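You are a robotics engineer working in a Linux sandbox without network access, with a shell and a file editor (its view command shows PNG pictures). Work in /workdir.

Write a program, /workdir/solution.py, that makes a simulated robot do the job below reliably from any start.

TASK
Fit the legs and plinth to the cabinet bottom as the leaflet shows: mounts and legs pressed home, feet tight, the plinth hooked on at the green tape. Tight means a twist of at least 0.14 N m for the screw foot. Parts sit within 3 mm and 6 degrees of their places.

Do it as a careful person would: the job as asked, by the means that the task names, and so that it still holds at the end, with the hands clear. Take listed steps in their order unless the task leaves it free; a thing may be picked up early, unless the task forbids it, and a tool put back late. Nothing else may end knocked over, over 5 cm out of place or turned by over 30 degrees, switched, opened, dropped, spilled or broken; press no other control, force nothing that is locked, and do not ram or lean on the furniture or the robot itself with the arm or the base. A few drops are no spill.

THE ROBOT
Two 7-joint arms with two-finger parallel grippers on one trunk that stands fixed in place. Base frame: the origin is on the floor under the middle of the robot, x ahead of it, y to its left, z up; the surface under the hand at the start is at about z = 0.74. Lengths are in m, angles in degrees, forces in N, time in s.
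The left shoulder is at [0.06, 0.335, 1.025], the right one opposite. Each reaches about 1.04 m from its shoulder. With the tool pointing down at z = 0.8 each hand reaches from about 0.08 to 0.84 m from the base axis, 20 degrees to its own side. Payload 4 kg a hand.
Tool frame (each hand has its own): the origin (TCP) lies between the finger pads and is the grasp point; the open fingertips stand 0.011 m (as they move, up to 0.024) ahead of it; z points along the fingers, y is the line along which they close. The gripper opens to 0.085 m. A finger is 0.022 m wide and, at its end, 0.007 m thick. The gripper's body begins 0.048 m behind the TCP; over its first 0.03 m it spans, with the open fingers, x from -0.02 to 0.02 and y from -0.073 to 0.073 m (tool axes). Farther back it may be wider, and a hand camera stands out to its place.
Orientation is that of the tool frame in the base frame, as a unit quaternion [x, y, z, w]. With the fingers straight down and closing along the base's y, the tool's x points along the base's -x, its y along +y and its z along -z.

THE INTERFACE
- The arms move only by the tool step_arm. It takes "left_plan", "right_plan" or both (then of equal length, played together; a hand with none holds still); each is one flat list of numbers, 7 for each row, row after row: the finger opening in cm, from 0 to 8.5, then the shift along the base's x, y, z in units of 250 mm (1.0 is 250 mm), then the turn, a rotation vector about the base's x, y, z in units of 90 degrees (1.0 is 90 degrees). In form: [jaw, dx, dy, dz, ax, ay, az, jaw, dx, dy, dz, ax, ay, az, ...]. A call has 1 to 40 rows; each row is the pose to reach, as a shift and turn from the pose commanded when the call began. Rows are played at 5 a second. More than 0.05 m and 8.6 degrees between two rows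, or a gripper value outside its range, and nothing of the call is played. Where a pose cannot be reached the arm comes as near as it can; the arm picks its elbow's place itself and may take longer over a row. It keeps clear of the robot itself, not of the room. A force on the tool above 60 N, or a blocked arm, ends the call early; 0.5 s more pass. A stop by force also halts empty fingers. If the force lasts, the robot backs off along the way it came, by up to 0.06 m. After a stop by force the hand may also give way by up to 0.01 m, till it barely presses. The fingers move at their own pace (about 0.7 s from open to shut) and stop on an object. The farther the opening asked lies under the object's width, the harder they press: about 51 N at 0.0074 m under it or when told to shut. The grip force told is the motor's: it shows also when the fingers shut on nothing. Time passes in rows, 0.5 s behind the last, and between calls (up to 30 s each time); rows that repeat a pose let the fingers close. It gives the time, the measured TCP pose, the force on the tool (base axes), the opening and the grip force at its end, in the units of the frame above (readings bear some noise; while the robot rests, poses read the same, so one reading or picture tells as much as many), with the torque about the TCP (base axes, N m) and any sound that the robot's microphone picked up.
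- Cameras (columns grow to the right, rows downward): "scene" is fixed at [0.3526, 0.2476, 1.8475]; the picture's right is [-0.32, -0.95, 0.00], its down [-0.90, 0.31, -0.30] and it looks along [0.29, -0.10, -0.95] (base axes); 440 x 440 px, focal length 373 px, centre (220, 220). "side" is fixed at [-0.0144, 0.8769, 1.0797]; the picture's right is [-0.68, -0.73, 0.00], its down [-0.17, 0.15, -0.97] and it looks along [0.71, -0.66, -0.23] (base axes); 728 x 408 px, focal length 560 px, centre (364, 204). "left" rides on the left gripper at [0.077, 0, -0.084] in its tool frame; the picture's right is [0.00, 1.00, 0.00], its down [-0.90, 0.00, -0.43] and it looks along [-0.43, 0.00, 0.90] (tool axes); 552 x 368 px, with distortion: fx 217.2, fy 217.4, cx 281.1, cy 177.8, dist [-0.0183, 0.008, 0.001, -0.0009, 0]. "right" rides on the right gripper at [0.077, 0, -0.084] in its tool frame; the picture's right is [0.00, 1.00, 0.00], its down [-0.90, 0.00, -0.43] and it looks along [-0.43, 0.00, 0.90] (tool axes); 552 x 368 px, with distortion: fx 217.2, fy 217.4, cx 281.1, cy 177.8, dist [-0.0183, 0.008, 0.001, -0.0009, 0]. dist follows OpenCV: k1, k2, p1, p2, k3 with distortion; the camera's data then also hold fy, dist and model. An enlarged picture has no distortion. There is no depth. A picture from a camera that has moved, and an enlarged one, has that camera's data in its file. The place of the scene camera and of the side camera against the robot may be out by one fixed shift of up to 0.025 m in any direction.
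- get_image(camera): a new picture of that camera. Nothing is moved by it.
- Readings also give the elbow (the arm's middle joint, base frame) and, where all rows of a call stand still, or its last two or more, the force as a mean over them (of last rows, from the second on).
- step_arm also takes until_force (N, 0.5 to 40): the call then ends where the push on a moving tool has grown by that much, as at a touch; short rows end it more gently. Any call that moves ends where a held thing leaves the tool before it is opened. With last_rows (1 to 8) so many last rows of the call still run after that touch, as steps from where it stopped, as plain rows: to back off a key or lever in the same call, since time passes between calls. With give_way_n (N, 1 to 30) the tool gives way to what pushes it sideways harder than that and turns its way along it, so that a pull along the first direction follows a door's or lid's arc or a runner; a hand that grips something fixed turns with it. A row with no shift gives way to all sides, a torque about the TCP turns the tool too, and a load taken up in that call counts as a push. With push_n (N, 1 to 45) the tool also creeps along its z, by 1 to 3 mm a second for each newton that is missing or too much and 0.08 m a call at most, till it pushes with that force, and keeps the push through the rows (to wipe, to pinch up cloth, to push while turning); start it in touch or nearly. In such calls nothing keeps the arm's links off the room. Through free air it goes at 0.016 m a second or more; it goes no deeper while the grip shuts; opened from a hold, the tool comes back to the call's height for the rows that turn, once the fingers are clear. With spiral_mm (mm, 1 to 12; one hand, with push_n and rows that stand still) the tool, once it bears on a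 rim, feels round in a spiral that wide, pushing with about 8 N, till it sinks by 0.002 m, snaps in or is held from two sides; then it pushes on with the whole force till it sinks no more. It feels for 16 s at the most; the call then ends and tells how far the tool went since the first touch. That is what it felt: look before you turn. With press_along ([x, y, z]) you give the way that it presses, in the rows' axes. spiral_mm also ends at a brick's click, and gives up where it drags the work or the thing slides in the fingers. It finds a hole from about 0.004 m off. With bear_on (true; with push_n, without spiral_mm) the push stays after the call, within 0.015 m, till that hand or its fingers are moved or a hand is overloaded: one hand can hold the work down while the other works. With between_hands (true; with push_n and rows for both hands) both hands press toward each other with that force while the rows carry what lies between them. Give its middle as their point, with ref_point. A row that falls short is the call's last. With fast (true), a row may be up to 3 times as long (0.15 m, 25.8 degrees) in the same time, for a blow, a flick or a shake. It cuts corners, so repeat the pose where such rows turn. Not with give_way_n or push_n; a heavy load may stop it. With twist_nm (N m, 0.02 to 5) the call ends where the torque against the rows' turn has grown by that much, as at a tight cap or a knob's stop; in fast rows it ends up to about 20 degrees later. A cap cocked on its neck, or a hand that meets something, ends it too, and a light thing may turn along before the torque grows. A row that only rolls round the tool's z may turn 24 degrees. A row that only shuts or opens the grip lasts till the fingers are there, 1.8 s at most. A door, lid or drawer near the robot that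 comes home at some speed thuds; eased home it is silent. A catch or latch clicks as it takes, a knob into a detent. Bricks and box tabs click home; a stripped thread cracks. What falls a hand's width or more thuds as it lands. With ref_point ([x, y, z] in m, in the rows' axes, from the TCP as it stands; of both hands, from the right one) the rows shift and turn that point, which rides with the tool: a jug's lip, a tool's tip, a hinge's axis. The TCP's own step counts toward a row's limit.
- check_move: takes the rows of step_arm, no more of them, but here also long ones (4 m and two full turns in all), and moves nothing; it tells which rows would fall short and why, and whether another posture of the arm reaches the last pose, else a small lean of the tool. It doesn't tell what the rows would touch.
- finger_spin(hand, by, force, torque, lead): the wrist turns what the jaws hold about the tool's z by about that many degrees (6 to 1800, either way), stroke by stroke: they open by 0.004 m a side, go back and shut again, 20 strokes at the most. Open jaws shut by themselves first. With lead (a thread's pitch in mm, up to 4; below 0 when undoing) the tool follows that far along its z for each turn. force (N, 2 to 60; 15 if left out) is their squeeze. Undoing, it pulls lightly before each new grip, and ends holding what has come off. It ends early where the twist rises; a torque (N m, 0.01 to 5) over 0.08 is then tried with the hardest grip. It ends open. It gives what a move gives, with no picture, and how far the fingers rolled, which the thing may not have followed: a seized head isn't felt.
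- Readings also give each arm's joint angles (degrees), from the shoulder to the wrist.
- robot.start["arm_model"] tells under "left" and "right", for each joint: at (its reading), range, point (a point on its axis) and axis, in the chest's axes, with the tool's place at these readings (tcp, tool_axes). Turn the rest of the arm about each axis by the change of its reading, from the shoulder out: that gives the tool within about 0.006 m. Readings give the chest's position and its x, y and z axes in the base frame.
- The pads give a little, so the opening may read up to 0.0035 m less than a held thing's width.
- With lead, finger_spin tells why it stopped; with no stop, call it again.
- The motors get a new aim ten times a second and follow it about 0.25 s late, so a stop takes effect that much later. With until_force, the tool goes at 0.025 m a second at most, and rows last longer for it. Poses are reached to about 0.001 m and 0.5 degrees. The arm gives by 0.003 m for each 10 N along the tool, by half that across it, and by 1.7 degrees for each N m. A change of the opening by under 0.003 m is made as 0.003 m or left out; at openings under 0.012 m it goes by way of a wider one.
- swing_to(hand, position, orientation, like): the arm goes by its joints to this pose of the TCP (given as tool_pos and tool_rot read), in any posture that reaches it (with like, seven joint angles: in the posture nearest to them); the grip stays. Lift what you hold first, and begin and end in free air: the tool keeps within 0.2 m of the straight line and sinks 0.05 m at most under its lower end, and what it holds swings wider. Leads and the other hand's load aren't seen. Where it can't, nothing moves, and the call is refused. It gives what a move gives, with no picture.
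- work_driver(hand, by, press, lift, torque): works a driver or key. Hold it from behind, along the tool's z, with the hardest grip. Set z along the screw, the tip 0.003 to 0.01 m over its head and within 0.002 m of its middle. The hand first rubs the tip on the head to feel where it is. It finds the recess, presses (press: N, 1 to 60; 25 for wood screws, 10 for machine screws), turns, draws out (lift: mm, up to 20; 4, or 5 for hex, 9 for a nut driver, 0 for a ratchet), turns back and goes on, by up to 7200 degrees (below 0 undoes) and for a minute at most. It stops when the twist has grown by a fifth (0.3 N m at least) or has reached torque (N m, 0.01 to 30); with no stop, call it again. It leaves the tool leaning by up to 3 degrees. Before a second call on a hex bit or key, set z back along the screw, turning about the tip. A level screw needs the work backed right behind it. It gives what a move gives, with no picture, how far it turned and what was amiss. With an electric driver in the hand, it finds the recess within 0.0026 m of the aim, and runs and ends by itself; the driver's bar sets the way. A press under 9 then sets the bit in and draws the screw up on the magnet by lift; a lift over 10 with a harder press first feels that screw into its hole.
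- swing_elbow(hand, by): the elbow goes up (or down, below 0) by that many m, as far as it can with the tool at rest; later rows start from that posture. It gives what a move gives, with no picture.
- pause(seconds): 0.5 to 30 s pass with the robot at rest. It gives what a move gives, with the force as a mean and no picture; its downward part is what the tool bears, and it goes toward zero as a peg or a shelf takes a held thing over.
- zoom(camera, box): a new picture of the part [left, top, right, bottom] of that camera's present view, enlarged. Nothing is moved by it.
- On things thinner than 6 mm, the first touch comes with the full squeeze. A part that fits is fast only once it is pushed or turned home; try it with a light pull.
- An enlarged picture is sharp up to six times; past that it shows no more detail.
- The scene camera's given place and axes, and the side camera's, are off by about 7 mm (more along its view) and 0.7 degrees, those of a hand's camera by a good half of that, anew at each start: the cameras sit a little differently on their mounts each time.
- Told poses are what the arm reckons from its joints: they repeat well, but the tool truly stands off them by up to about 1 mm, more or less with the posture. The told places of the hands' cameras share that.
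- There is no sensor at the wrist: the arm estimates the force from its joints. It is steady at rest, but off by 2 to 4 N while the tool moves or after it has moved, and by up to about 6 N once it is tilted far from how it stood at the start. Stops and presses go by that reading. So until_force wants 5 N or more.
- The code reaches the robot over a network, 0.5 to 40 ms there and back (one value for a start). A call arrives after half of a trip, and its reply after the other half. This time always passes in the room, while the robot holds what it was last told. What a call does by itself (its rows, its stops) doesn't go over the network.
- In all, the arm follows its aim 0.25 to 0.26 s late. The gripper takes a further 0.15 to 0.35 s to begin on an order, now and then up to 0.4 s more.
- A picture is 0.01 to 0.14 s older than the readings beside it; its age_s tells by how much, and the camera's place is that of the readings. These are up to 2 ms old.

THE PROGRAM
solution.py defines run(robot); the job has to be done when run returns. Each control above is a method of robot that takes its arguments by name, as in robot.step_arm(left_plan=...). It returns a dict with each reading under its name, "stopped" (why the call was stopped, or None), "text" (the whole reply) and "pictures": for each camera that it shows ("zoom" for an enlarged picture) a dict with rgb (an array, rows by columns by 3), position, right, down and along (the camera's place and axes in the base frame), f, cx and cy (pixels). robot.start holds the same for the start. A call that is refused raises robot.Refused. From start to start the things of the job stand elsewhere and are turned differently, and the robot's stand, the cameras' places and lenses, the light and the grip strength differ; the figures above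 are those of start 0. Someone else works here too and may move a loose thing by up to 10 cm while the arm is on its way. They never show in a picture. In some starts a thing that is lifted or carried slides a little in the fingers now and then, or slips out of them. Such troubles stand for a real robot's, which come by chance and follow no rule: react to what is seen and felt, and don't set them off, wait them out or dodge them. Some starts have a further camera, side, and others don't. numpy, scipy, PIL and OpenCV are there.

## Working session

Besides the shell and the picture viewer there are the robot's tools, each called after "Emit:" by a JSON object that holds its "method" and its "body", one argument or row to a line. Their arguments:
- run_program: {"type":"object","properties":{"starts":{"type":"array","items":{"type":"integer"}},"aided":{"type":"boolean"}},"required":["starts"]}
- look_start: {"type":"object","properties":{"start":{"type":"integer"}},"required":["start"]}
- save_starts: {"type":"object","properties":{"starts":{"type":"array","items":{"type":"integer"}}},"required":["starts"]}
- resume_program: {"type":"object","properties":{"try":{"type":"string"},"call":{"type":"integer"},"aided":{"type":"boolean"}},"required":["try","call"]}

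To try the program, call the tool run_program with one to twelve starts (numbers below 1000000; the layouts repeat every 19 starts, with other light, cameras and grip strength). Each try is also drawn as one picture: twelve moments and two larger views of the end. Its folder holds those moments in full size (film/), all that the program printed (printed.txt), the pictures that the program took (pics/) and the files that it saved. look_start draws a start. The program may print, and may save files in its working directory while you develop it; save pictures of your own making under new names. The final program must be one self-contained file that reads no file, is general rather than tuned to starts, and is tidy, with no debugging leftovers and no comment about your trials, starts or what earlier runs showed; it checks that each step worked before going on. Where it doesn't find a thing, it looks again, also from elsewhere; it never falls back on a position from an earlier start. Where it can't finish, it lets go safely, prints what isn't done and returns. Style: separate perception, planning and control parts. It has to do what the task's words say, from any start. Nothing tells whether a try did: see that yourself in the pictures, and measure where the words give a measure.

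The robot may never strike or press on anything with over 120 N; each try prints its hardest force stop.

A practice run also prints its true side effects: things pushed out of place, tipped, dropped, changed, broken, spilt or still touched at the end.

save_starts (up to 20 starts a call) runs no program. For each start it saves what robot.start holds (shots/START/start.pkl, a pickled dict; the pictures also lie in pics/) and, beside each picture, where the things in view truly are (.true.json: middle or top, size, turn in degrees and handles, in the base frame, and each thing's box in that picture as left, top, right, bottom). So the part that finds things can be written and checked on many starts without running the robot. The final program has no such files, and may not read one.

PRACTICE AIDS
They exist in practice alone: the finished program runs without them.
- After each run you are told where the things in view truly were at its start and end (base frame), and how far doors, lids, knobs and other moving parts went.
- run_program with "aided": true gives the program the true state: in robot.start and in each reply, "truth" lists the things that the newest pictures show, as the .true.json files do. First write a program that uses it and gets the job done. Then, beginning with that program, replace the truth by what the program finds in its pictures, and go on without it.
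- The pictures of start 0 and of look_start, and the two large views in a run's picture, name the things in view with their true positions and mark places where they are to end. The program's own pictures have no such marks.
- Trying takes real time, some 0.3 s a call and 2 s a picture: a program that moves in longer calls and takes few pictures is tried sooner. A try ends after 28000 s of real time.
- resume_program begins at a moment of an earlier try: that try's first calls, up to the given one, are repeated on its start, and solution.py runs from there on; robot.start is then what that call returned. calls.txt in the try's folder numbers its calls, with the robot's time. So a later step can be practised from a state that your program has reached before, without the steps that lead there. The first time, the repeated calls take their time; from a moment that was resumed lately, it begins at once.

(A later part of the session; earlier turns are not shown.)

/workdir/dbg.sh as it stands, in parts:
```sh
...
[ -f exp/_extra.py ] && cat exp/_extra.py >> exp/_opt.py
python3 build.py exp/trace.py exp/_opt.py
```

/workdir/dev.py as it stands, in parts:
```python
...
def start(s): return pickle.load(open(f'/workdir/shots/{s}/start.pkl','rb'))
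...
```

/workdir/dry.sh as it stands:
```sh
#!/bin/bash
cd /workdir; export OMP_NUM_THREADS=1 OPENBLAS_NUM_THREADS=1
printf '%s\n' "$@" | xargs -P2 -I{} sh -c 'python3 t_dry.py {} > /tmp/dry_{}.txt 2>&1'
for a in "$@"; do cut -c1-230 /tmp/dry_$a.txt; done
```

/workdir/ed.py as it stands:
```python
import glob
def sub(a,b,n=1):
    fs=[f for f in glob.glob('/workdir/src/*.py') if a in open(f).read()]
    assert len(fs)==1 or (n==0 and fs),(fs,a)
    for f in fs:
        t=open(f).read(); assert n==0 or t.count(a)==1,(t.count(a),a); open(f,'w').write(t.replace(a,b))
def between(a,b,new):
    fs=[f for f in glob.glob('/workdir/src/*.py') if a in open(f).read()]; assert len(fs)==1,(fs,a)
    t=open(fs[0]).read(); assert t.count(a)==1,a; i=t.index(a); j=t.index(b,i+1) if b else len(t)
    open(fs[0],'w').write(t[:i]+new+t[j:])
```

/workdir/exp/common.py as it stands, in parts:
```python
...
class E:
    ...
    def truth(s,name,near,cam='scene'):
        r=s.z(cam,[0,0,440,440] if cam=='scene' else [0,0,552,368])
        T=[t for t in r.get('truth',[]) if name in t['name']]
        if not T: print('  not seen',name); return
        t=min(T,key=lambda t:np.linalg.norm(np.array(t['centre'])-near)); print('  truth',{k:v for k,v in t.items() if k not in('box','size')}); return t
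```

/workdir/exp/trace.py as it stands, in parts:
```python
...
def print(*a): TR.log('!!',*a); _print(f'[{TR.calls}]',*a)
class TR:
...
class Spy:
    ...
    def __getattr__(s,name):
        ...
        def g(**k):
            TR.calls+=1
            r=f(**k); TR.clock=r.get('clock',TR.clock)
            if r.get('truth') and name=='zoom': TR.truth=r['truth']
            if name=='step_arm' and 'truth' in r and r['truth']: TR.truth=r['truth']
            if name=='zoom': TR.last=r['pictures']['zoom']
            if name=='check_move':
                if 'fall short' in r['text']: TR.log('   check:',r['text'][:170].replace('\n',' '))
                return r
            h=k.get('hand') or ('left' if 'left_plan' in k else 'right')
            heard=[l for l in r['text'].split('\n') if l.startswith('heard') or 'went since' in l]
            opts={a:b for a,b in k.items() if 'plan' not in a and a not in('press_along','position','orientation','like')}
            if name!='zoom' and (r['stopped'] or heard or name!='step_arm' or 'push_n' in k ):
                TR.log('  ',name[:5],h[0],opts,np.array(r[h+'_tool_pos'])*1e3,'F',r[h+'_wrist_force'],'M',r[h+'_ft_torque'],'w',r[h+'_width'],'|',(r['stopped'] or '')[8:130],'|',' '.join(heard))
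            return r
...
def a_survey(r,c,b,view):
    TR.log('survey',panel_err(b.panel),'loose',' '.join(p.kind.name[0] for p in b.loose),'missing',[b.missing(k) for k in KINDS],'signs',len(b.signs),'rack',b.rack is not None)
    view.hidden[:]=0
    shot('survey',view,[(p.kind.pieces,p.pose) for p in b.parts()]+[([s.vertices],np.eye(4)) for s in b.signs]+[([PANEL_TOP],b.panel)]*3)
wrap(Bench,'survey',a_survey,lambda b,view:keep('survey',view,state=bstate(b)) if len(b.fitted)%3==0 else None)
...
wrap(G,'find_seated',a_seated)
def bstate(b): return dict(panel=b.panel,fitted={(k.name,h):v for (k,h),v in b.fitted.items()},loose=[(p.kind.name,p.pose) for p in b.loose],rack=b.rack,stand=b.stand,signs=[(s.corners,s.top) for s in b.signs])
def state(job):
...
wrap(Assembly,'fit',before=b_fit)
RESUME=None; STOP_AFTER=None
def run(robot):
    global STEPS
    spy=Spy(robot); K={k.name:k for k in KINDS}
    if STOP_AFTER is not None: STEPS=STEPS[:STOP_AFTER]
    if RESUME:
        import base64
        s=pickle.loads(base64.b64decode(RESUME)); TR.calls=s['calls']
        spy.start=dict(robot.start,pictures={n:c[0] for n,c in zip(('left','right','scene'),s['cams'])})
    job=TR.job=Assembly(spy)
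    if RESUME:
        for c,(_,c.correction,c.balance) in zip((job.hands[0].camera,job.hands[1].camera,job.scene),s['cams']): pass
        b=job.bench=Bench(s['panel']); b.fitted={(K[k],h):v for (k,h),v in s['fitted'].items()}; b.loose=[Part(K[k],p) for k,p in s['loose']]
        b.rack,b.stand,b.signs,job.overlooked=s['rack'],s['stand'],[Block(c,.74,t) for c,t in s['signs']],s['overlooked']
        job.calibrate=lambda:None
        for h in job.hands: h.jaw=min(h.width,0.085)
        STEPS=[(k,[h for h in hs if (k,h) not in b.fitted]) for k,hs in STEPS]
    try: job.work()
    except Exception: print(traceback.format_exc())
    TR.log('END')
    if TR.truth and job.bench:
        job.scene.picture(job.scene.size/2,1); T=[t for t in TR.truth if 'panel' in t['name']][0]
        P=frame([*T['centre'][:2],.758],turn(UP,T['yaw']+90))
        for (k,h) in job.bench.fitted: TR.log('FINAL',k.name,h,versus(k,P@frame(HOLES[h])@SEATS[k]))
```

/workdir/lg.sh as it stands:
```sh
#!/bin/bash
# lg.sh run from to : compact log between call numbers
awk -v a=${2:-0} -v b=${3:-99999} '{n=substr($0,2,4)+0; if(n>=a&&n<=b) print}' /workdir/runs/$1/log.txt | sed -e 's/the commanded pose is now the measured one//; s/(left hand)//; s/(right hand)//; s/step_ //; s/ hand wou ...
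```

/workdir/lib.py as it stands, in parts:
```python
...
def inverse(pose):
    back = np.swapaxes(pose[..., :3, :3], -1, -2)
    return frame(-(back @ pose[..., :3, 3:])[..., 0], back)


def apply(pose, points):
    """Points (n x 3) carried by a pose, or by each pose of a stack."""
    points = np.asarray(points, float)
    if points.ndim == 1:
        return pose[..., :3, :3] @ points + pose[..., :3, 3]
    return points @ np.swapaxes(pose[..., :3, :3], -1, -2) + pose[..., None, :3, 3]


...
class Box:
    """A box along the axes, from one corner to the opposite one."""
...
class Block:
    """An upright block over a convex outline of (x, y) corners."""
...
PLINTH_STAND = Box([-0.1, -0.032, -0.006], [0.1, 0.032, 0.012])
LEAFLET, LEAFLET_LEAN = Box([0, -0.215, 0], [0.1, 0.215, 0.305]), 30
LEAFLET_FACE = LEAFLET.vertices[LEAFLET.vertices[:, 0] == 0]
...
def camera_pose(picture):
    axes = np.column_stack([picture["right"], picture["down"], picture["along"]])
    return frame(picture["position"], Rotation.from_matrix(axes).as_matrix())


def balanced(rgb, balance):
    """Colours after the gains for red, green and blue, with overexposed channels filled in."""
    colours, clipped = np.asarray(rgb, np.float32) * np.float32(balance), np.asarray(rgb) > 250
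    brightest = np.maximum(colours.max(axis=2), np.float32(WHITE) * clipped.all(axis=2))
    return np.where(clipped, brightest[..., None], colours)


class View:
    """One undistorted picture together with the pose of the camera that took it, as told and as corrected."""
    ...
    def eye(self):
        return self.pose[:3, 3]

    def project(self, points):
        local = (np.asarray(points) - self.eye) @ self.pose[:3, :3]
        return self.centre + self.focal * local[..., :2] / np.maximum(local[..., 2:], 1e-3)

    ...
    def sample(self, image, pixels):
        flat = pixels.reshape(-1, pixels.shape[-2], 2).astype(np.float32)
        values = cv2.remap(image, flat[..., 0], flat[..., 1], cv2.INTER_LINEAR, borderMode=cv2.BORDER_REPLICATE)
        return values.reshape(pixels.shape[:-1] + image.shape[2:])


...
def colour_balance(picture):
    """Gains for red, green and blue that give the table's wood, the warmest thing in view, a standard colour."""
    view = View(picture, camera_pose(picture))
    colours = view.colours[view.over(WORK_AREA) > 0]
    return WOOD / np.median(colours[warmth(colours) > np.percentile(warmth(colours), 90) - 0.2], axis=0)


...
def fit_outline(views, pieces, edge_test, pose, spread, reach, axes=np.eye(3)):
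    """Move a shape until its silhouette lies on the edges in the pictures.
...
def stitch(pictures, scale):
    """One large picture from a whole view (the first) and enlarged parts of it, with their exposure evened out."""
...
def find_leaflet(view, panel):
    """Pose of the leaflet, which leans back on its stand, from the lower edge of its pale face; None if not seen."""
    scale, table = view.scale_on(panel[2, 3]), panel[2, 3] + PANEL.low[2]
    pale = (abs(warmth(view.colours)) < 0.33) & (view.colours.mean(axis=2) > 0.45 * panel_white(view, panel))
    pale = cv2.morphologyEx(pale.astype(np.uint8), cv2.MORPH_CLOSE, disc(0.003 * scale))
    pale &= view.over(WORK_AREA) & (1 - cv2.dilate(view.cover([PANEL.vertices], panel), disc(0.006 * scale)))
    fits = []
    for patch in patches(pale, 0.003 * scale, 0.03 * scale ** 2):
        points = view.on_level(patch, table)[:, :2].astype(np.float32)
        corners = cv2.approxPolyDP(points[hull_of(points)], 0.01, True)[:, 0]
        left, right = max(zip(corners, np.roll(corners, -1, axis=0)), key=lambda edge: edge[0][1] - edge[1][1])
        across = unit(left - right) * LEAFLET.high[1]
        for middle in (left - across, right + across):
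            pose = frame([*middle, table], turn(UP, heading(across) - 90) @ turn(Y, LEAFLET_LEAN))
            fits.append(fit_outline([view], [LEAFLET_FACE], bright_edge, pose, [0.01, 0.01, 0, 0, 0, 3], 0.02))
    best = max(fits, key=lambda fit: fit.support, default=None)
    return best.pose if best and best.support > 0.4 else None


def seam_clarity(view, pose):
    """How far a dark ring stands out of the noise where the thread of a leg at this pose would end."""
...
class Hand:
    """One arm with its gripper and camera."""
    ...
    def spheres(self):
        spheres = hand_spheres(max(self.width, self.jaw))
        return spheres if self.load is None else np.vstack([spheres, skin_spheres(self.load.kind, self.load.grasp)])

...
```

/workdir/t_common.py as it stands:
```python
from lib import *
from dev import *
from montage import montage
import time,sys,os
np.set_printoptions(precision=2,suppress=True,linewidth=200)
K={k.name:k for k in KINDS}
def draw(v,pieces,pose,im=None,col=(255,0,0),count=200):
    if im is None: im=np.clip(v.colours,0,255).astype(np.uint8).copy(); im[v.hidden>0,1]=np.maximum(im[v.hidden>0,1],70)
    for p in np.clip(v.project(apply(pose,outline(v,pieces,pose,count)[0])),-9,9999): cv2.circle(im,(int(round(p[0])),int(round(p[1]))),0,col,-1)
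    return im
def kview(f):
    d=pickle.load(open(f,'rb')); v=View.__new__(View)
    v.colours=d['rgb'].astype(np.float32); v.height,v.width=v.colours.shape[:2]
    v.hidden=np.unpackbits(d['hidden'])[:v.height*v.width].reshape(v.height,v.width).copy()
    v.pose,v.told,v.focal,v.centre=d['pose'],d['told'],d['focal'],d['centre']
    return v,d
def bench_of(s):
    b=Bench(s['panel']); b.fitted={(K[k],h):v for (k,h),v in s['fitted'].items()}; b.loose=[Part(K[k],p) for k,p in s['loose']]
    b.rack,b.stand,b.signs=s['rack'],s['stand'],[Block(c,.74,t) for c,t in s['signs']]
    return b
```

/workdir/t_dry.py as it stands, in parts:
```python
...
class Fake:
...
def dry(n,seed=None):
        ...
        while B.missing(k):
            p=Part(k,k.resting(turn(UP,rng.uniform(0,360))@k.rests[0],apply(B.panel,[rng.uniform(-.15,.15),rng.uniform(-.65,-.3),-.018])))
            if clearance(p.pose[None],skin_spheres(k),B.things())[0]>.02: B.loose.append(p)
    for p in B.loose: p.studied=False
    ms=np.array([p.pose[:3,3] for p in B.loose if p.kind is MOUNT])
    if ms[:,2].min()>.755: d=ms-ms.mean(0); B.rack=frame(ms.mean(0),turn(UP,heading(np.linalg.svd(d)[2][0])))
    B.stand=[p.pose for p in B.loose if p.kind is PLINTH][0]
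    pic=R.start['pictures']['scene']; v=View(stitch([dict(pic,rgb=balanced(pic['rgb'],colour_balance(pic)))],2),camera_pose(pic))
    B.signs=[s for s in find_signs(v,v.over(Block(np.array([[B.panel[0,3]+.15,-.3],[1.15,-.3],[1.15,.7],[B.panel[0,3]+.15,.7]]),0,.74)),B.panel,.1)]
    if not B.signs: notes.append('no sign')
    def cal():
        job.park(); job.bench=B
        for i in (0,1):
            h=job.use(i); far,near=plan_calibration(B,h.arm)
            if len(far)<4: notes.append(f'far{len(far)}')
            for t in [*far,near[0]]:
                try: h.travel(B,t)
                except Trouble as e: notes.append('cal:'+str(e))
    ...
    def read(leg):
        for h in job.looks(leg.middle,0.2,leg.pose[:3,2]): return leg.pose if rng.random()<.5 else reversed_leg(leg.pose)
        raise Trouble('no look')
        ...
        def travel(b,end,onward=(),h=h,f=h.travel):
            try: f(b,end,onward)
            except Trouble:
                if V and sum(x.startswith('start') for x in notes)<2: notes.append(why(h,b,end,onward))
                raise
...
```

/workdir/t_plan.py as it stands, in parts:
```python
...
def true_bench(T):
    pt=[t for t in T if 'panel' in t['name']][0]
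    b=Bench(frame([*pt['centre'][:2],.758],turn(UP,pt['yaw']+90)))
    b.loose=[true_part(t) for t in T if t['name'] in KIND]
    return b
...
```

View /workdir/view/a.jpg

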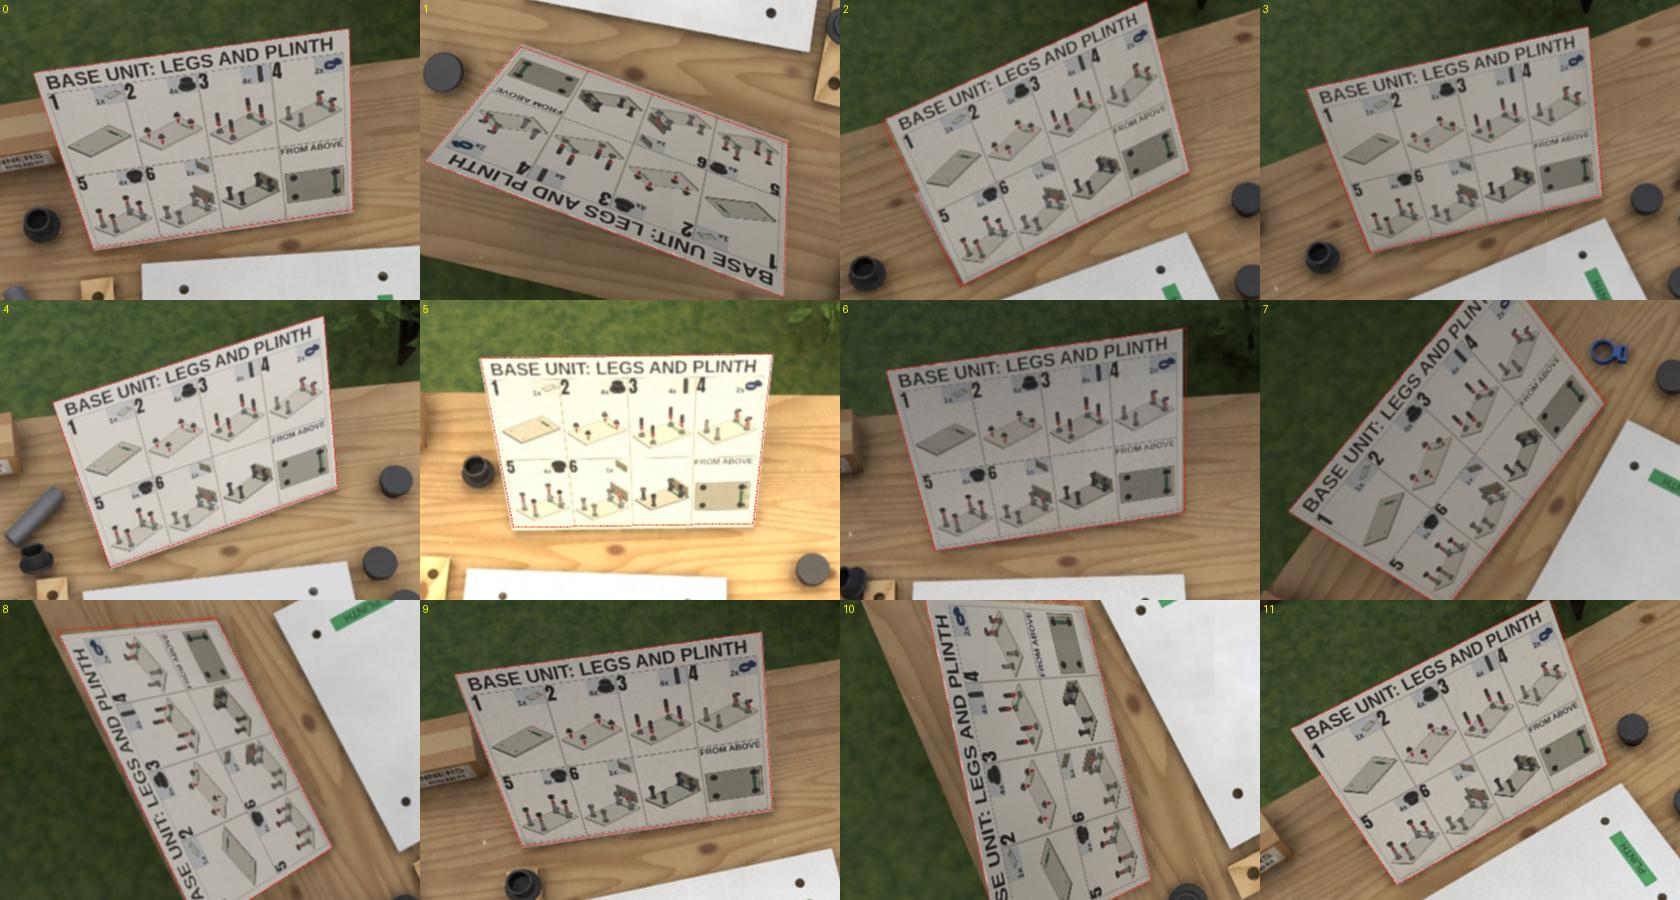

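```bash
cd /workdir && cat > e.py <<'E'
from ed import *
sub("Box([0, -0.215, 0], [0.1, 0.215, 0.305]), 30","Box([0, -0.215, 0], [0.1, 0.215, 0.305]), 31")
sub("bright_edge, pose, [0.01, 0.01, 0, 0, 0, 3], 0.02))","bright_edge, pose, [0.01, 0.01, 0.01, 0, 0, 3], 0.02))")
sub("best.support > 0.4 else None\n\n\ndef seam","best.support > 0.3 else None\n\n\ndef seam")
import re
t=open('exp/trace.py').read()
t=t.replace("'signs',len(b.signs),","'leaflet',b.leaflet is not None,").replace("[([s.vertices],np.eye(4)) for s in b.signs]","[([LEAFLET_FACE],b.leaflet)]")
t=t.replace("signs=[(s.corners,s.top) for s in b.signs]","leaflet=b.leaflet,doubts=b.doubts").replace("b.rack,b.stand,b.signs,job.overlooked=s['rack'],s['stand'],[Block(c,.74,t) for c,t in s['signs']],s['overlooked']","b.rack,b.stand,b.leaflet,b.doubts,job.overlooked=s['rack'],s['stand'],s['leaflet'],s['doubts'],s['overlooked']")
t=t.replace("RESUME=None;",'''def travel(h,b,end,onward=(),f=Hand.travel):
    try: f(h,b,end,onward)
    except Trouble:
        pickle.dump(dict(state=bstate(b),hand=h.name,joints=h.joints,pose=h.pose,end=end,onward=list(onward),spheres=h.spheres()),open(f'k{TR.calls:04d}_travel.pkl','wb')); raise
Hand.travel=travel
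RESUME=None;''')
t=t.replace("or 'push_n' in k ):","or 'push_n' in k or 'out of reach' in r['text']) and not (name=='swing_to' and not r['stopped']):")
t=t.replace("' '.join(heard))","' '.join(heard),('SHORT',r[h+'_joint angles']) if 'out of reach' in r['text'] else '')")
open('exp/trace.py','w').write(t)
t=open('t_common.py').read()
t=t.replace("b.rack,b.stand,b.signs=s['rack'],s['stand'],[Block(c,.74,t) for c,t in s['signs']]","b.rack,b.stand,b.leaflet=s['rack'],s['stand'],s.get('leaflet')")
open('t_common.py','w').write(t)
t=open('t_dry.py').read()
i=t.index("    B.signs=["); j=t.index("    def cal():")
t=t[:i]+"""    B.leaflet=find_leaflet(v,B.panel)
    if B.leaflet is None: notes.append('no leaflet')
"""+t[j:]
open('t_dry.py','w').write(t)
E
python3 e.py && python3 build.py && cat > t_dbg.py <<'E'
from t_plan import *
for s in range(39):
    B=true_bench(truth(s)); pic=start(s)['pictures']['scene']; v=View(stitch([dict(pic,rgb=balanced(pic['rgb'],colour_balance(pic)))],2),camera_pose(pic))
    L=find_leaflet(v,B.panel)
    print(s,None if L is None else (apply(inverse(B.panel),L[:3,3])[:2].round(2).tolist(),round(fit_outline([v],[LEAFLET_FACE],bright_edge,L,[0.001]*3+[0,0,3],0.003).support,2).item(),int(np.percentile(v.sample(v.colours,v.project(apply(L,[[0,y,z] for y in np.linspace(-.2,.2,20) for z in np.linspace(0,.3,20)])))[:,2],75))),end='; ')
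E
python3 t_dbg.py; V=1 ./dry.sh 9 18
```

```text
2094 lines
0 ([0.22, 0.05], 0.99, 148); 1 ([0.18, 0.09], 1.0, 179); 2 ([0.21, -0.02], 0.99, 141); 3 ([0.24, -0.0], 0.99, 165); 4 None; 5 ([0.22, -0.07], 1.0, 184); 6 ([0.24, 0.07], 1.0, 149); 7 ([0.19, 0.01], 0.96, 153); 8 None; 9 None; 10 ([0.19, -0.04], 0.89, 170); 11 None; 12 ([0.21, -0.02], 1.0, 154); 13 ([0.21, -0.01], 1.0, 156); 14 ([0.21, -0.03], 0.99, 163); 15 None; 16 None; 17 None; 18 ([0.21, -0.05], 0.99, 162); 19 ([0.24, 0.02], 1.0, 165); 20 ([0.2, 0.1], 1.0, 175); 21 ([0.25, -0.05], 0.85, 159); 22 None; 23 ([0.24, 0.0], 0.99, 159); 24 ([0.26, -0.04], 1.0, 169); 25 ([0.24, 0.06], 0.99, 162); 26 ([0.18, -0.0], 0.94, 137); 27 ([0.2, 0.02], 0.55, 168); 28 ([0.21, -0.02], 0.97, 154); 29 None; 30 ([0.22, -0.04], 0.86, 149); 31 ([0.22, -0.04], 0.99, 148); 32 None; 33 ([0.22, -0.02], 1.0, 157); 34 None; 35 ([0.21, -0.05], 1.0, 159); 36 ([0.23, -0.05], 1.0, 172); 37 ([0.22, -0.04], 0.98, 173); 38 None; 9 cpu 27 rows 3819 swings 23 regrasps 2 room 6 elbow 1.03 short 0
   no leaflet
18 cpu 20 rows 3647 swings 25 regrasps 0 room 8 elbow 1.11 short 0
```

```bash
cd /workdir && for s in 3 5 6 13 16 2; do echo S$s; grep -E "FINAL (clip|plinth)|seated" runs/015_start$s/log.txt | cut -c1-150; done; W=200 ./lg.sh 015_start2 422 520 | grep -v check
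```

```text
S3
[ 473  705.6]  seated clip off [0.  0.  0.3] turn -0.2 err [-0.8 -0.4  0.6] tilt 0.0/0 yaw -85.5/-85.0
[ 508  757.5]  seated clip off [0.  0.  0.3] turn -0.4 err [-0.8 -1.4  0.5] tilt 0.0/0 yaw -85.7/-86.0
[ 860 1475.9]  seated plinth off [ 0.8  0.6 -0.9] turn 0.3 err [ 0.2 -1.3 -0.1] tilt 0.0/0 yaw -84.7/-85.0
[ 864 1482.3] FINAL clip 1 err [-1.   0.2 -0.1] tilt 0.0/0 yaw -85.0/-83.0
[ 864 1482.3] FINAL clip 0 err [-0.3  0.4 -0.1] tilt 0.0/0 yaw -85.0/-82.0
[ 864 1482.3] FINAL plinth 0 err [-0.6 -1.   0.5] tilt 0.0/0 yaw -85.0/-85.0
S5
[ 393  611.8]  seated clip off [0. 0. 0.] turn -0.3 err [-0.1 -0.9  0.2] tilt 0.0/0 yaw -90.8/-90.0
[ 499  748.9]  seated clip off [0.  0.  0.3] turn -0.1 err [-0.4 -0.7  0.5] tilt 0.0/0 yaw -90.5/-90.0
[ 911 1520.5]  seated plinth off [-2.1  0.  -0.2] turn 0.0 err [-0.9 -0.9  0.6] tilt 0.0/0 yaw -90.7/-90.0
[ 925 1537.9]  seated plinth off [0.1 0.1 0.2] turn -0.2 err [-0.3 -0.7  1.1] tilt 0.0/0 yaw -90.9/-91.0
[ 929 1544.3] FINAL clip 1 err [ 2.   0.2 -0.1] tilt 0.0/0 yaw -90.0/-91.0
[ 929 1544.3] FINAL clip 0 err [ 2.  -1.8 -0.1] tilt 0.0/0 yaw -90.0/-91.0
[ 929 1544.3] FINAL plinth 0 err [ 2.  -1.7  0.5] tilt 0.0/0 yaw -90.0/-91.0
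S6
[ 215  299.2]  seated leg None
[ 220  303.4]  seated leg None
[ 226  310.7]  seated leg None
[ 404  581.1]  seated clip off [0.  0.  0.5] turn -0.2 err [-0.5 -0.5 -0. ] tilt 0.0/0 yaw -88.0/-88.0
[ 440  638.0]  seated clip off [0.  0.  0.5] turn 0.5 err [-0.4 -1.2 -0.1] tilt 0.0/0 yaw -87.2/-87.0
[ 792 1359.3]  seated plinth off [-3.7 -1.9  6.6] turn 0.5 err [-3.3 -0.5  6.8] tilt 0.0/0 yaw -87.7/-88.0
[ 807 1377.5]  seated plinth off [-2.  -1.7  8.7] turn 0.5 err [-4.  -0.7  8.8] tilt 0.0/0 yaw -87.7/-88.0
[ 821 1395.3]  seated plinth off [-1.4 -1.5  9.1] turn 0.1 err [-4.1 -1.2  9.2] tilt 0.0/0 yaw -88.1/-88.0
[ 835 1412.5]  seated plinth off [ 3.5 -1.7  0. ] turn -0.2 err [-0.2 -0.1  0.1] tilt 0.0/0 yaw -88.4/-88.0
[ 849 1430.8]  seated plinth off [-3.3 -0.2  6.2] turn 0.1 err [-2.8 -0.7  6.3] tilt 0.0/0 yaw -88.1/-88.0
[ 864 1449.2]  seated plinth off [ 1.1 -0.3 -0.2] turn 0.0 err [-0.3 -0.  -0.1] tilt 0.0/0 yaw -88.2/-88.0
[ 868 1455.9] FINAL clip 1 err [ 0.7  1.3 -0.1] tilt 0.0/0 yaw -88.0/-87.0
[ 868 1455.9] FINAL clip 0 err [ 0.8  0.3 -0.1] tilt 0.0/0 yaw -88.0/-87.0
[ 868 1455.9] FINAL plinth 0 err [-0.   0.4  0.5] tilt 0.0/0 yaw -88.0/-88.0
S13
[ 507  740.9]  seated clip off [0.  0.  0.6] turn -0.0 err [ 1.   1.1 -0.1] tilt 0.0/0 yaw -88.4/-88.0
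[ 542  800.5]  seated clip off [0.  0.  0.8] turn -0.2 err [ 1.1 -0.3  0.1] tilt 0.0/0 yaw -88.5/-88.0
[1009 1614.2]  seated plinth off [ 1.3 -0.9  0.7] turn 0.0 err [ 0.5 -0.3  0.7] tilt 0.0/0 yaw -88.6/-88.0
[1013 1621.3] FINAL clip 1 err [-1.1 -0.3 -0.1] tilt 0.0/0 yaw -89.0/-89.0
[1013 1621.3] FINAL clip 0 err [-1.1 -0.3 -0.1] tilt 0.0/0 yaw -89.0/-89.0
[1013 1621.3] FINAL plinth 0 err [-2.5 -0.7  0.5] tilt 0.0/0 yaw -89.0/-88.0
S16
[ 432  691.0]  seated clip off [0.  0.  0.2] turn -0.2 err [ 0.5  0.5 -0.1] tilt 0.0/0 yaw -91.0/-91.0
[ 484  772.1]  seated clip off [0.  0.  0.1] turn 0.1 err [-0.1  0.7 -0.2] tilt 0.0/0 yaw -90.7/-91.0
[ 858 1530.1]  seated plinth off [-0.9  0.2  1.2] turn 0.1 err [-0.8 -0.3  1.5] tilt 0.0/0 yaw -90.8/-91.0
[ 862 1536.4] FINAL clip 1 err [-0.9 -0.3 -0.1] tilt 0.0/0 yaw -91.0/-91.0
[ 862 1536.4] FINAL clip 0 err [-0.9 -0.3 -0.1] tilt 0.0/0 yaw -91.0/-89.0
[ 862 1536.4] FINAL plinth 0 err [-0.5 -0.7  0.5] tilt 0.0/0 yaw -91.0/-91.0
S2
[ 394  564.2]  seated clip off [0.  0.  0.5] turn 1.1 err [-0.8 -0.8 -0.5] tilt 0.0/0 yaw -91.0/-91.0
[ 399  567.2]  seated clip off [0.  0.  0.5] turn 1.1 err [-1.  -0.7 -0.5] tilt 0.0/0 yaw -91.0/-91.0
[ 621  872.9]  seated clip off [0.  0.  0.6] turn -0.4 err [-0.  -0.3 -0.4] tilt 0.0/0 yaw -92.5/-92.0
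[ 989 1540.8] FINAL clip 1 err [-1.7 -1.3 -0.1] tilt 0.0/0 yaw -94.0/-86.0
[ 989 1540.8] FINAL clip 0 err [-4.3 -0.5 -0.1] tilt 0.0/0 yaw -94.0/-75.0
[ 422 600.4] !! Trouble: the left hand did not arrive: out of reach.
[ 425 604.5] held clip shift [ 0.1 -0.5 -0.5] turn [0.1 0. 0.1] err [-0.1 -0.1 -0.2] tilt 0.1/0 yaw 4.3/4.0 | before err [ 0.2 0.5 -0.4] tilt 0.1/0 yaw 4.4/4.0
[ 427 608.3] l {'until_force': 6} [630.2 -88.9 763.8] F [-1.0, 1.3, 0.2] M [-0.1, -0.21, 0.05] w 0.0399 | in row 9 : the force on the tool changed by as much as was asked; the commanded pose now lies 
[ 431 614.9] === clip 0 attempt 1
[ 441 623.3] survey panel err [ 0.1 -1.4 -0.9] yaw -2.09/-2.0 loose p c f f f f missing [0, 0, 0, 0, 0] signs 1 rack True
[ 441 623.3] plan clip [643.2 -89.7 745.9] L cost 2.0 lean 45 w 0.0408 final True cpu 0.1
[ 448 636.8] refind clip sup 1.21 moved [0.4 2.3 0.7] err [ 0.4 0.5 -0.4] tilt 0.0/0 yaw 4.9/5.0
[ 456 649.4] !! Trouble: the left hand did not arrive: out of reach.
[ 459 653.3] held clip shift [ 0.3 0.1 -0.7] turn [ 0.1 -0. 0. ] err [-1.4 0.5 0.5] tilt 0.3/0 yaw 5.1/4.0 | before err [-0.6 0.5 0.2] tilt 0.3/0 yaw 5.2/4.0
[ 461 657.1] l {'until_force': 6} [631.5 -88.8 763.2] F [-0.9, 2.6, -2.7] M [-0.01, -0.44, -0.17] w 0.0403 | in row 9 : the force on the tool changed by as much as was asked; the commanded pose now li
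[ 465 663.7] === clip 0 attempt 2
[ 475 672.1] survey panel err [ 0.1 -1.5 -0.9] yaw -2.09/-2.0 loose p c f f f f missing [0, 0, 0, 0, 0] signs 1 rack True
[ 475 672.1] plan clip [644.5 -89.7 745.9] L cost 2.0 lean 45 w 0.0408 final True cpu 0.1
[ 482 686.3] refind clip sup 1.24 moved [0.1 2.2 0.4] err [ 0.4 0.2 -0.6] tilt 0.0/0 yaw 4.4/4.0
[ 490 700.4] !! Trouble: the left hand did not arrive: out of reach.
[ 493 704.5] held clip shift [ 0.5 -0.4 -1.3] turn [ 0. -0. -0.] err [-1.4 0.1 0.5] tilt 0.0/0 yaw 4.3/4.0 | before err [-0.2 0.6 -0. ] tilt 0.0/0 yaw 4.3/4.0
[ 500 715.7] === clip 0 attempt 3
[ 510 724.8] survey panel err [ 0.1 -1.5 -0.9] yaw -2.09/-2.0 loose p c f f f f missing [0, 0, 0, 0, 0] signs 1 rack True
[ 510 724.8] plan clip [646.2 -89.1 745.9] L cost 2.0 lean 45 w 0.0408 final True cpu 0.1
[ 517 737.6] refind clip sup 1.25 moved [0. 2.2 0.3] err [-0. 0.7 -0.8] tilt 0.0/0 yaw 4.0/4.0
```

```bash
cd /workdir && W=190 ./lg.sh 015_start6 750 870 | grep -v check; W=190 ./lg.sh 015_start6 190 232 | grep -v check
```

```text
[ 751 1305.4] l {'twist_nm': 0.27} [548. 400.3 897.7] F [1.5, -0.6, -1.1] M [0.1, 0.03, 0.11] w 0.0557 | in row 5 : the torque grew by the amount asked; | 
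[ 751 1305.4] twisted 7.3 of 7 True
[ 753 1308.3] === plinth 0 attempt 0
[ 761 1313.2] survey panel err [-0.5 -0.2 -0.4] yaw 1.79/2.0 loose p missing [0, 0, 0, 0, 0] signs 1 rack True
[ 766 1321.6] refind plinth sup 0.97 moved [ 0.6 -0.4 -0.2] err [ 0.7 -0.6 -0.1] tilt 0.0/0 yaw -90.7/-91.0
[ 766 1321.6] plan plinth [ 664.6 -201.6 807.9] R cost 0.1 lean 15 w 0.016 final True cpu 0.0
[ 770 1325.2] refind plinth sup 0.98 moved [ 0. 0.3 -0.1] err [ 0.6 -0.3 -0.2] tilt 0.0/0 yaw -90.6/-91.0
[ 777 1334.6] held plinth shift [ 0. -0.3 0.1] turn [ 0. -0. -0.1] err [ 0.1 0.4 -1.1] tilt 0.2/0 yaw -88.4/-88.0 | before err [ 0. 0.2 -1. ] tilt 0.2/0 yaw -88.5/-88.0
[ 778 1334.6] sight 0 True [-0.6 0.5 0. ] panel err [-1. 0.3 -0.4] yaw 1.79/2.0
[ 781 1342.5] r {'until_force': 8} [639.5 42.6 878.7] F [-0.1, 1.1, -0.8] M [0.09, 0.02, 0.0] w 0.0161 | in row 15 : the force on the tool changed by as much as was asked; the commanded pose
[ 791 1359.3] sight 0 True [ 0.2 -0.2 -0. ] panel err [-0.8 0.1 -0.4] yaw 1.79/2.0
[ 792 1359.3] seated plinth off [-3.7 -1.9 6.6] turn 0.5 err [-3.3 -0.5 6.8] tilt 0.0/0 yaw -87.7/-88.0
[ 792 1359.3] plan plinth [639.9 41.5 826.8] L cost 0.0 lean 0 w 0.016 final True cpu 0.0
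[ 806 1377.5] sight 0 True [-0.3 -0.4 -0. ] panel err [-1.1 -0.3 -0.4] yaw 1.79/2.0
[ 807 1377.5] seated plinth off [-2. -1.7 8.7] turn 0.5 err [-4. -0.7 8.8] tilt 0.0/0 yaw -87.7/-88.0
[ 807 1377.5] plan plinth [641.2 41.3 828.8] L cost 0.0 lean 0 w 0.016 final True cpu 0.0
[ 814 1388.8] l {'until_force': 12} [642.2 42.1 876.8] F [0.0, 0.1, -1.3] M [0.09, -0.19, -0.01] w 0.0161 | in row 9 : the force on the tool changed by as much as was asked; the commanded po
[ 820 1395.3] sight 0 True [ 0.2 0.3 -0. ] panel err [-0.9 -0. -0.4] yaw 1.79/2.0
[ 821 1395.3] seated plinth off [-1.4 -1.5 9.1] turn 0.1 err [-4.1 -1.2 9.2] tilt 0.0/0 yaw -88.1/-88.0
[ 821 1395.3] plan plinth [642.1 41.8 829.2] L cost 0.0 lean 0 w 0.016 final True cpu 0.0
[ 828 1406.2] l {'until_force': 12} [642. 42.1 877.3] F [-0.7, 1.2, -1.5] M [-0.14, -0.65, 0.11] w 0.0161 | in row 9 : the force on the tool changed by as much as was asked; the commanded po
[ 834 1412.5] sight 0 True [-0. 0.2 -0. ] panel err [-0.9 0.2 -0.4] yaw 1.79/2.0
[ 835 1412.5] seated plinth off [ 3.5 -1.7 0. ] turn -0.2 err [-0.2 -0.1 0.1] tilt 0.0/0 yaw -88.4/-88.0
[ 835 1412.5] plan plinth [646.9 41.9 820.1] L cost 0.0 lean 0 w 0.016 final True cpu 0.0
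[ 848 1430.8] sight 0 True [ 0.2 -0.1 -0. ] panel err [-0.7 0.1 -0.4] yaw 1.79/2.0
[ 849 1430.8] seated plinth off [-3.3 -0.2 6.2] turn 0.1 err [-2.8 -0.7 6.3] tilt 0.0/0 yaw -88.1/-88.0
[ 849 1430.8] plan plinth [640.3 43.3 826.3] L cost 0.0 lean 0 w 0.016 final True cpu 0.0
[ 863 1449.2] sight 0 True [ 0.1 -0.2 -0. ] panel err [-0.7 -0. -0.4] yaw 1.79/2.0
[ 864 1449.2] seated plinth off [ 1.1 -0.3 -0.2] turn 0.0 err [-0.3 -0. -0.1] tilt 0.0/0 yaw -88.2/-88.0
[ 867 1455.9] END
[ 868 1455.9] FINAL mount 1 err [ 1.4 0.1 -0.2] tilt 0.0/0 yaw 0.0/-103.0
[ 868 1455.9] FINAL mount 3 err [-0.5 0.9 -0.2] tilt 0.0/0 yaw 0.0/-88.0
[ 868 1455.9] FINAL mount 0 err [ 1.5 0.1 -0.2] tilt 0.0/0 yaw 0.0/-30.0
[ 868 1455.9] FINAL mount 2 err [-0.4 -0.1 -0.2] tilt 0.0/0 yaw 0.0/166.0
[ 868 1455.9] FINAL leg 1 err [1.4 0.1 0. ] tilt 0.0/0 yaw 0.0/92.0
[ 868 1455.9] FINAL leg 3 err [-0.5 0.9 0. ] tilt 0.0/0 yaw 0.0/105.0
[ 868 1455.9] FINAL leg 0 err [1.5 0.1 0. ] tilt 0.0/0 yaw 0.0/47.0
[ 868 1455.9] FINAL leg 2 err [-0.4 -0.1 0. ] tilt 0.0/0 yaw 0.0/61.0
[ 868 1455.9] FINAL clip 1 err [ 0.7 1.3 -0.1] tilt 0.0/0 yaw -88.0/-87.0
[ 868 1455.9] FINAL clip 0 err [ 0.8 0.3 -0.1] tilt 0.0/0 yaw -88.0/-87.0
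[ 868 1455.9] FINAL foot 1 err [ 1.4 0.1 -0.7] tilt 0.0/0 yaw 0.0/-76.0
[ 868 1455.9] FINAL foot 3 err [-0.5 0.9 -0.7] tilt 0.0/0 yaw 0.0/90.0
[ 868 1455.9] FINAL foot 0 err [ 1.5 0.1 -0.7] tilt 0.0/0 yaw 0.0/-111.0
[ 868 1455.9] FINAL foot 2 err [-0.4 -0.1 -0.7] tilt 0.0/0 yaw 0.0/152.0
[ 868 1455.9] FINAL plinth 0 err [-0. 0.4 0.5] tilt 0.0/0 yaw -88.0/-88.0
[ 193 268.8] refind leg sup 1.14 moved [-0.5 0.6 -0.2] err [-0.3 0.4 -0.9] tilt 90.0/90 yaw -50.5/-50.0
[ 199 280.1] l {} [701.6 268.1 889.5] F [0.5, 0.8, -0.1] M [-0.08, 0.15, 0.0] w 0.02 | in row 16 : the held thing left the tool; | 
[ 199 280.1] !! Trouble: the leg slipped out of the fingers.
[ 201 284.0] === leg 1 attempt 1
[ 214 299.2] sight 1 True [-0.1 0.2 -0. ] panel err [ 0.1 0.2 -0.4] yaw 2.61/3.0
[ 215 299.2] seated leg None
[ 219 303.4] sight 1 False [0. 0. 0.] panel err [ 0.1 0.2 -0.4] yaw 2.61/3.0
[ 220 303.4] seated leg None
[ 225 310.7] sight 1 False [0. 0. 0.] panel err [ 0.1 0.2 -0.4] yaw 2.61/3.0
[ 226 310.7] seated leg None
[ 226 310.7] !! Trouble: the leg is not on its place.
[ 228 314.4] === leg 1 attempt 2
```

```bash
cd /workdir && ls && wc -l src/*.py
```

```text
O.pkl
build.py
d1.txt
d2.txt
dbg.sh
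dev.py
dry.sh
e.py
ed.py
exp
lg.sh
lib.py
lib_old.py
montage.py
pics
runs
shots
solution.py
src
src_v0
start0
t_cal.py
t_common.py
t_dbg.py
t_dry.py
t_end.py
t_far.py
t_find.py
t_fing.py
t_held.py
t_plan.py
t_refind.py
view
    25 src/00_head.py
    93 src/10_geometry.py
   192 src/15_parts.py
   154 src/20_camera.py
   134 src/25_outline.py
   312 src/30_finding.py
   115 src/35_bench.py
   108 src/40_kinematics.py
   317 src/45_planner.py
   216 src/60_control.py
   408 src/70_job.py
  2074 total
```

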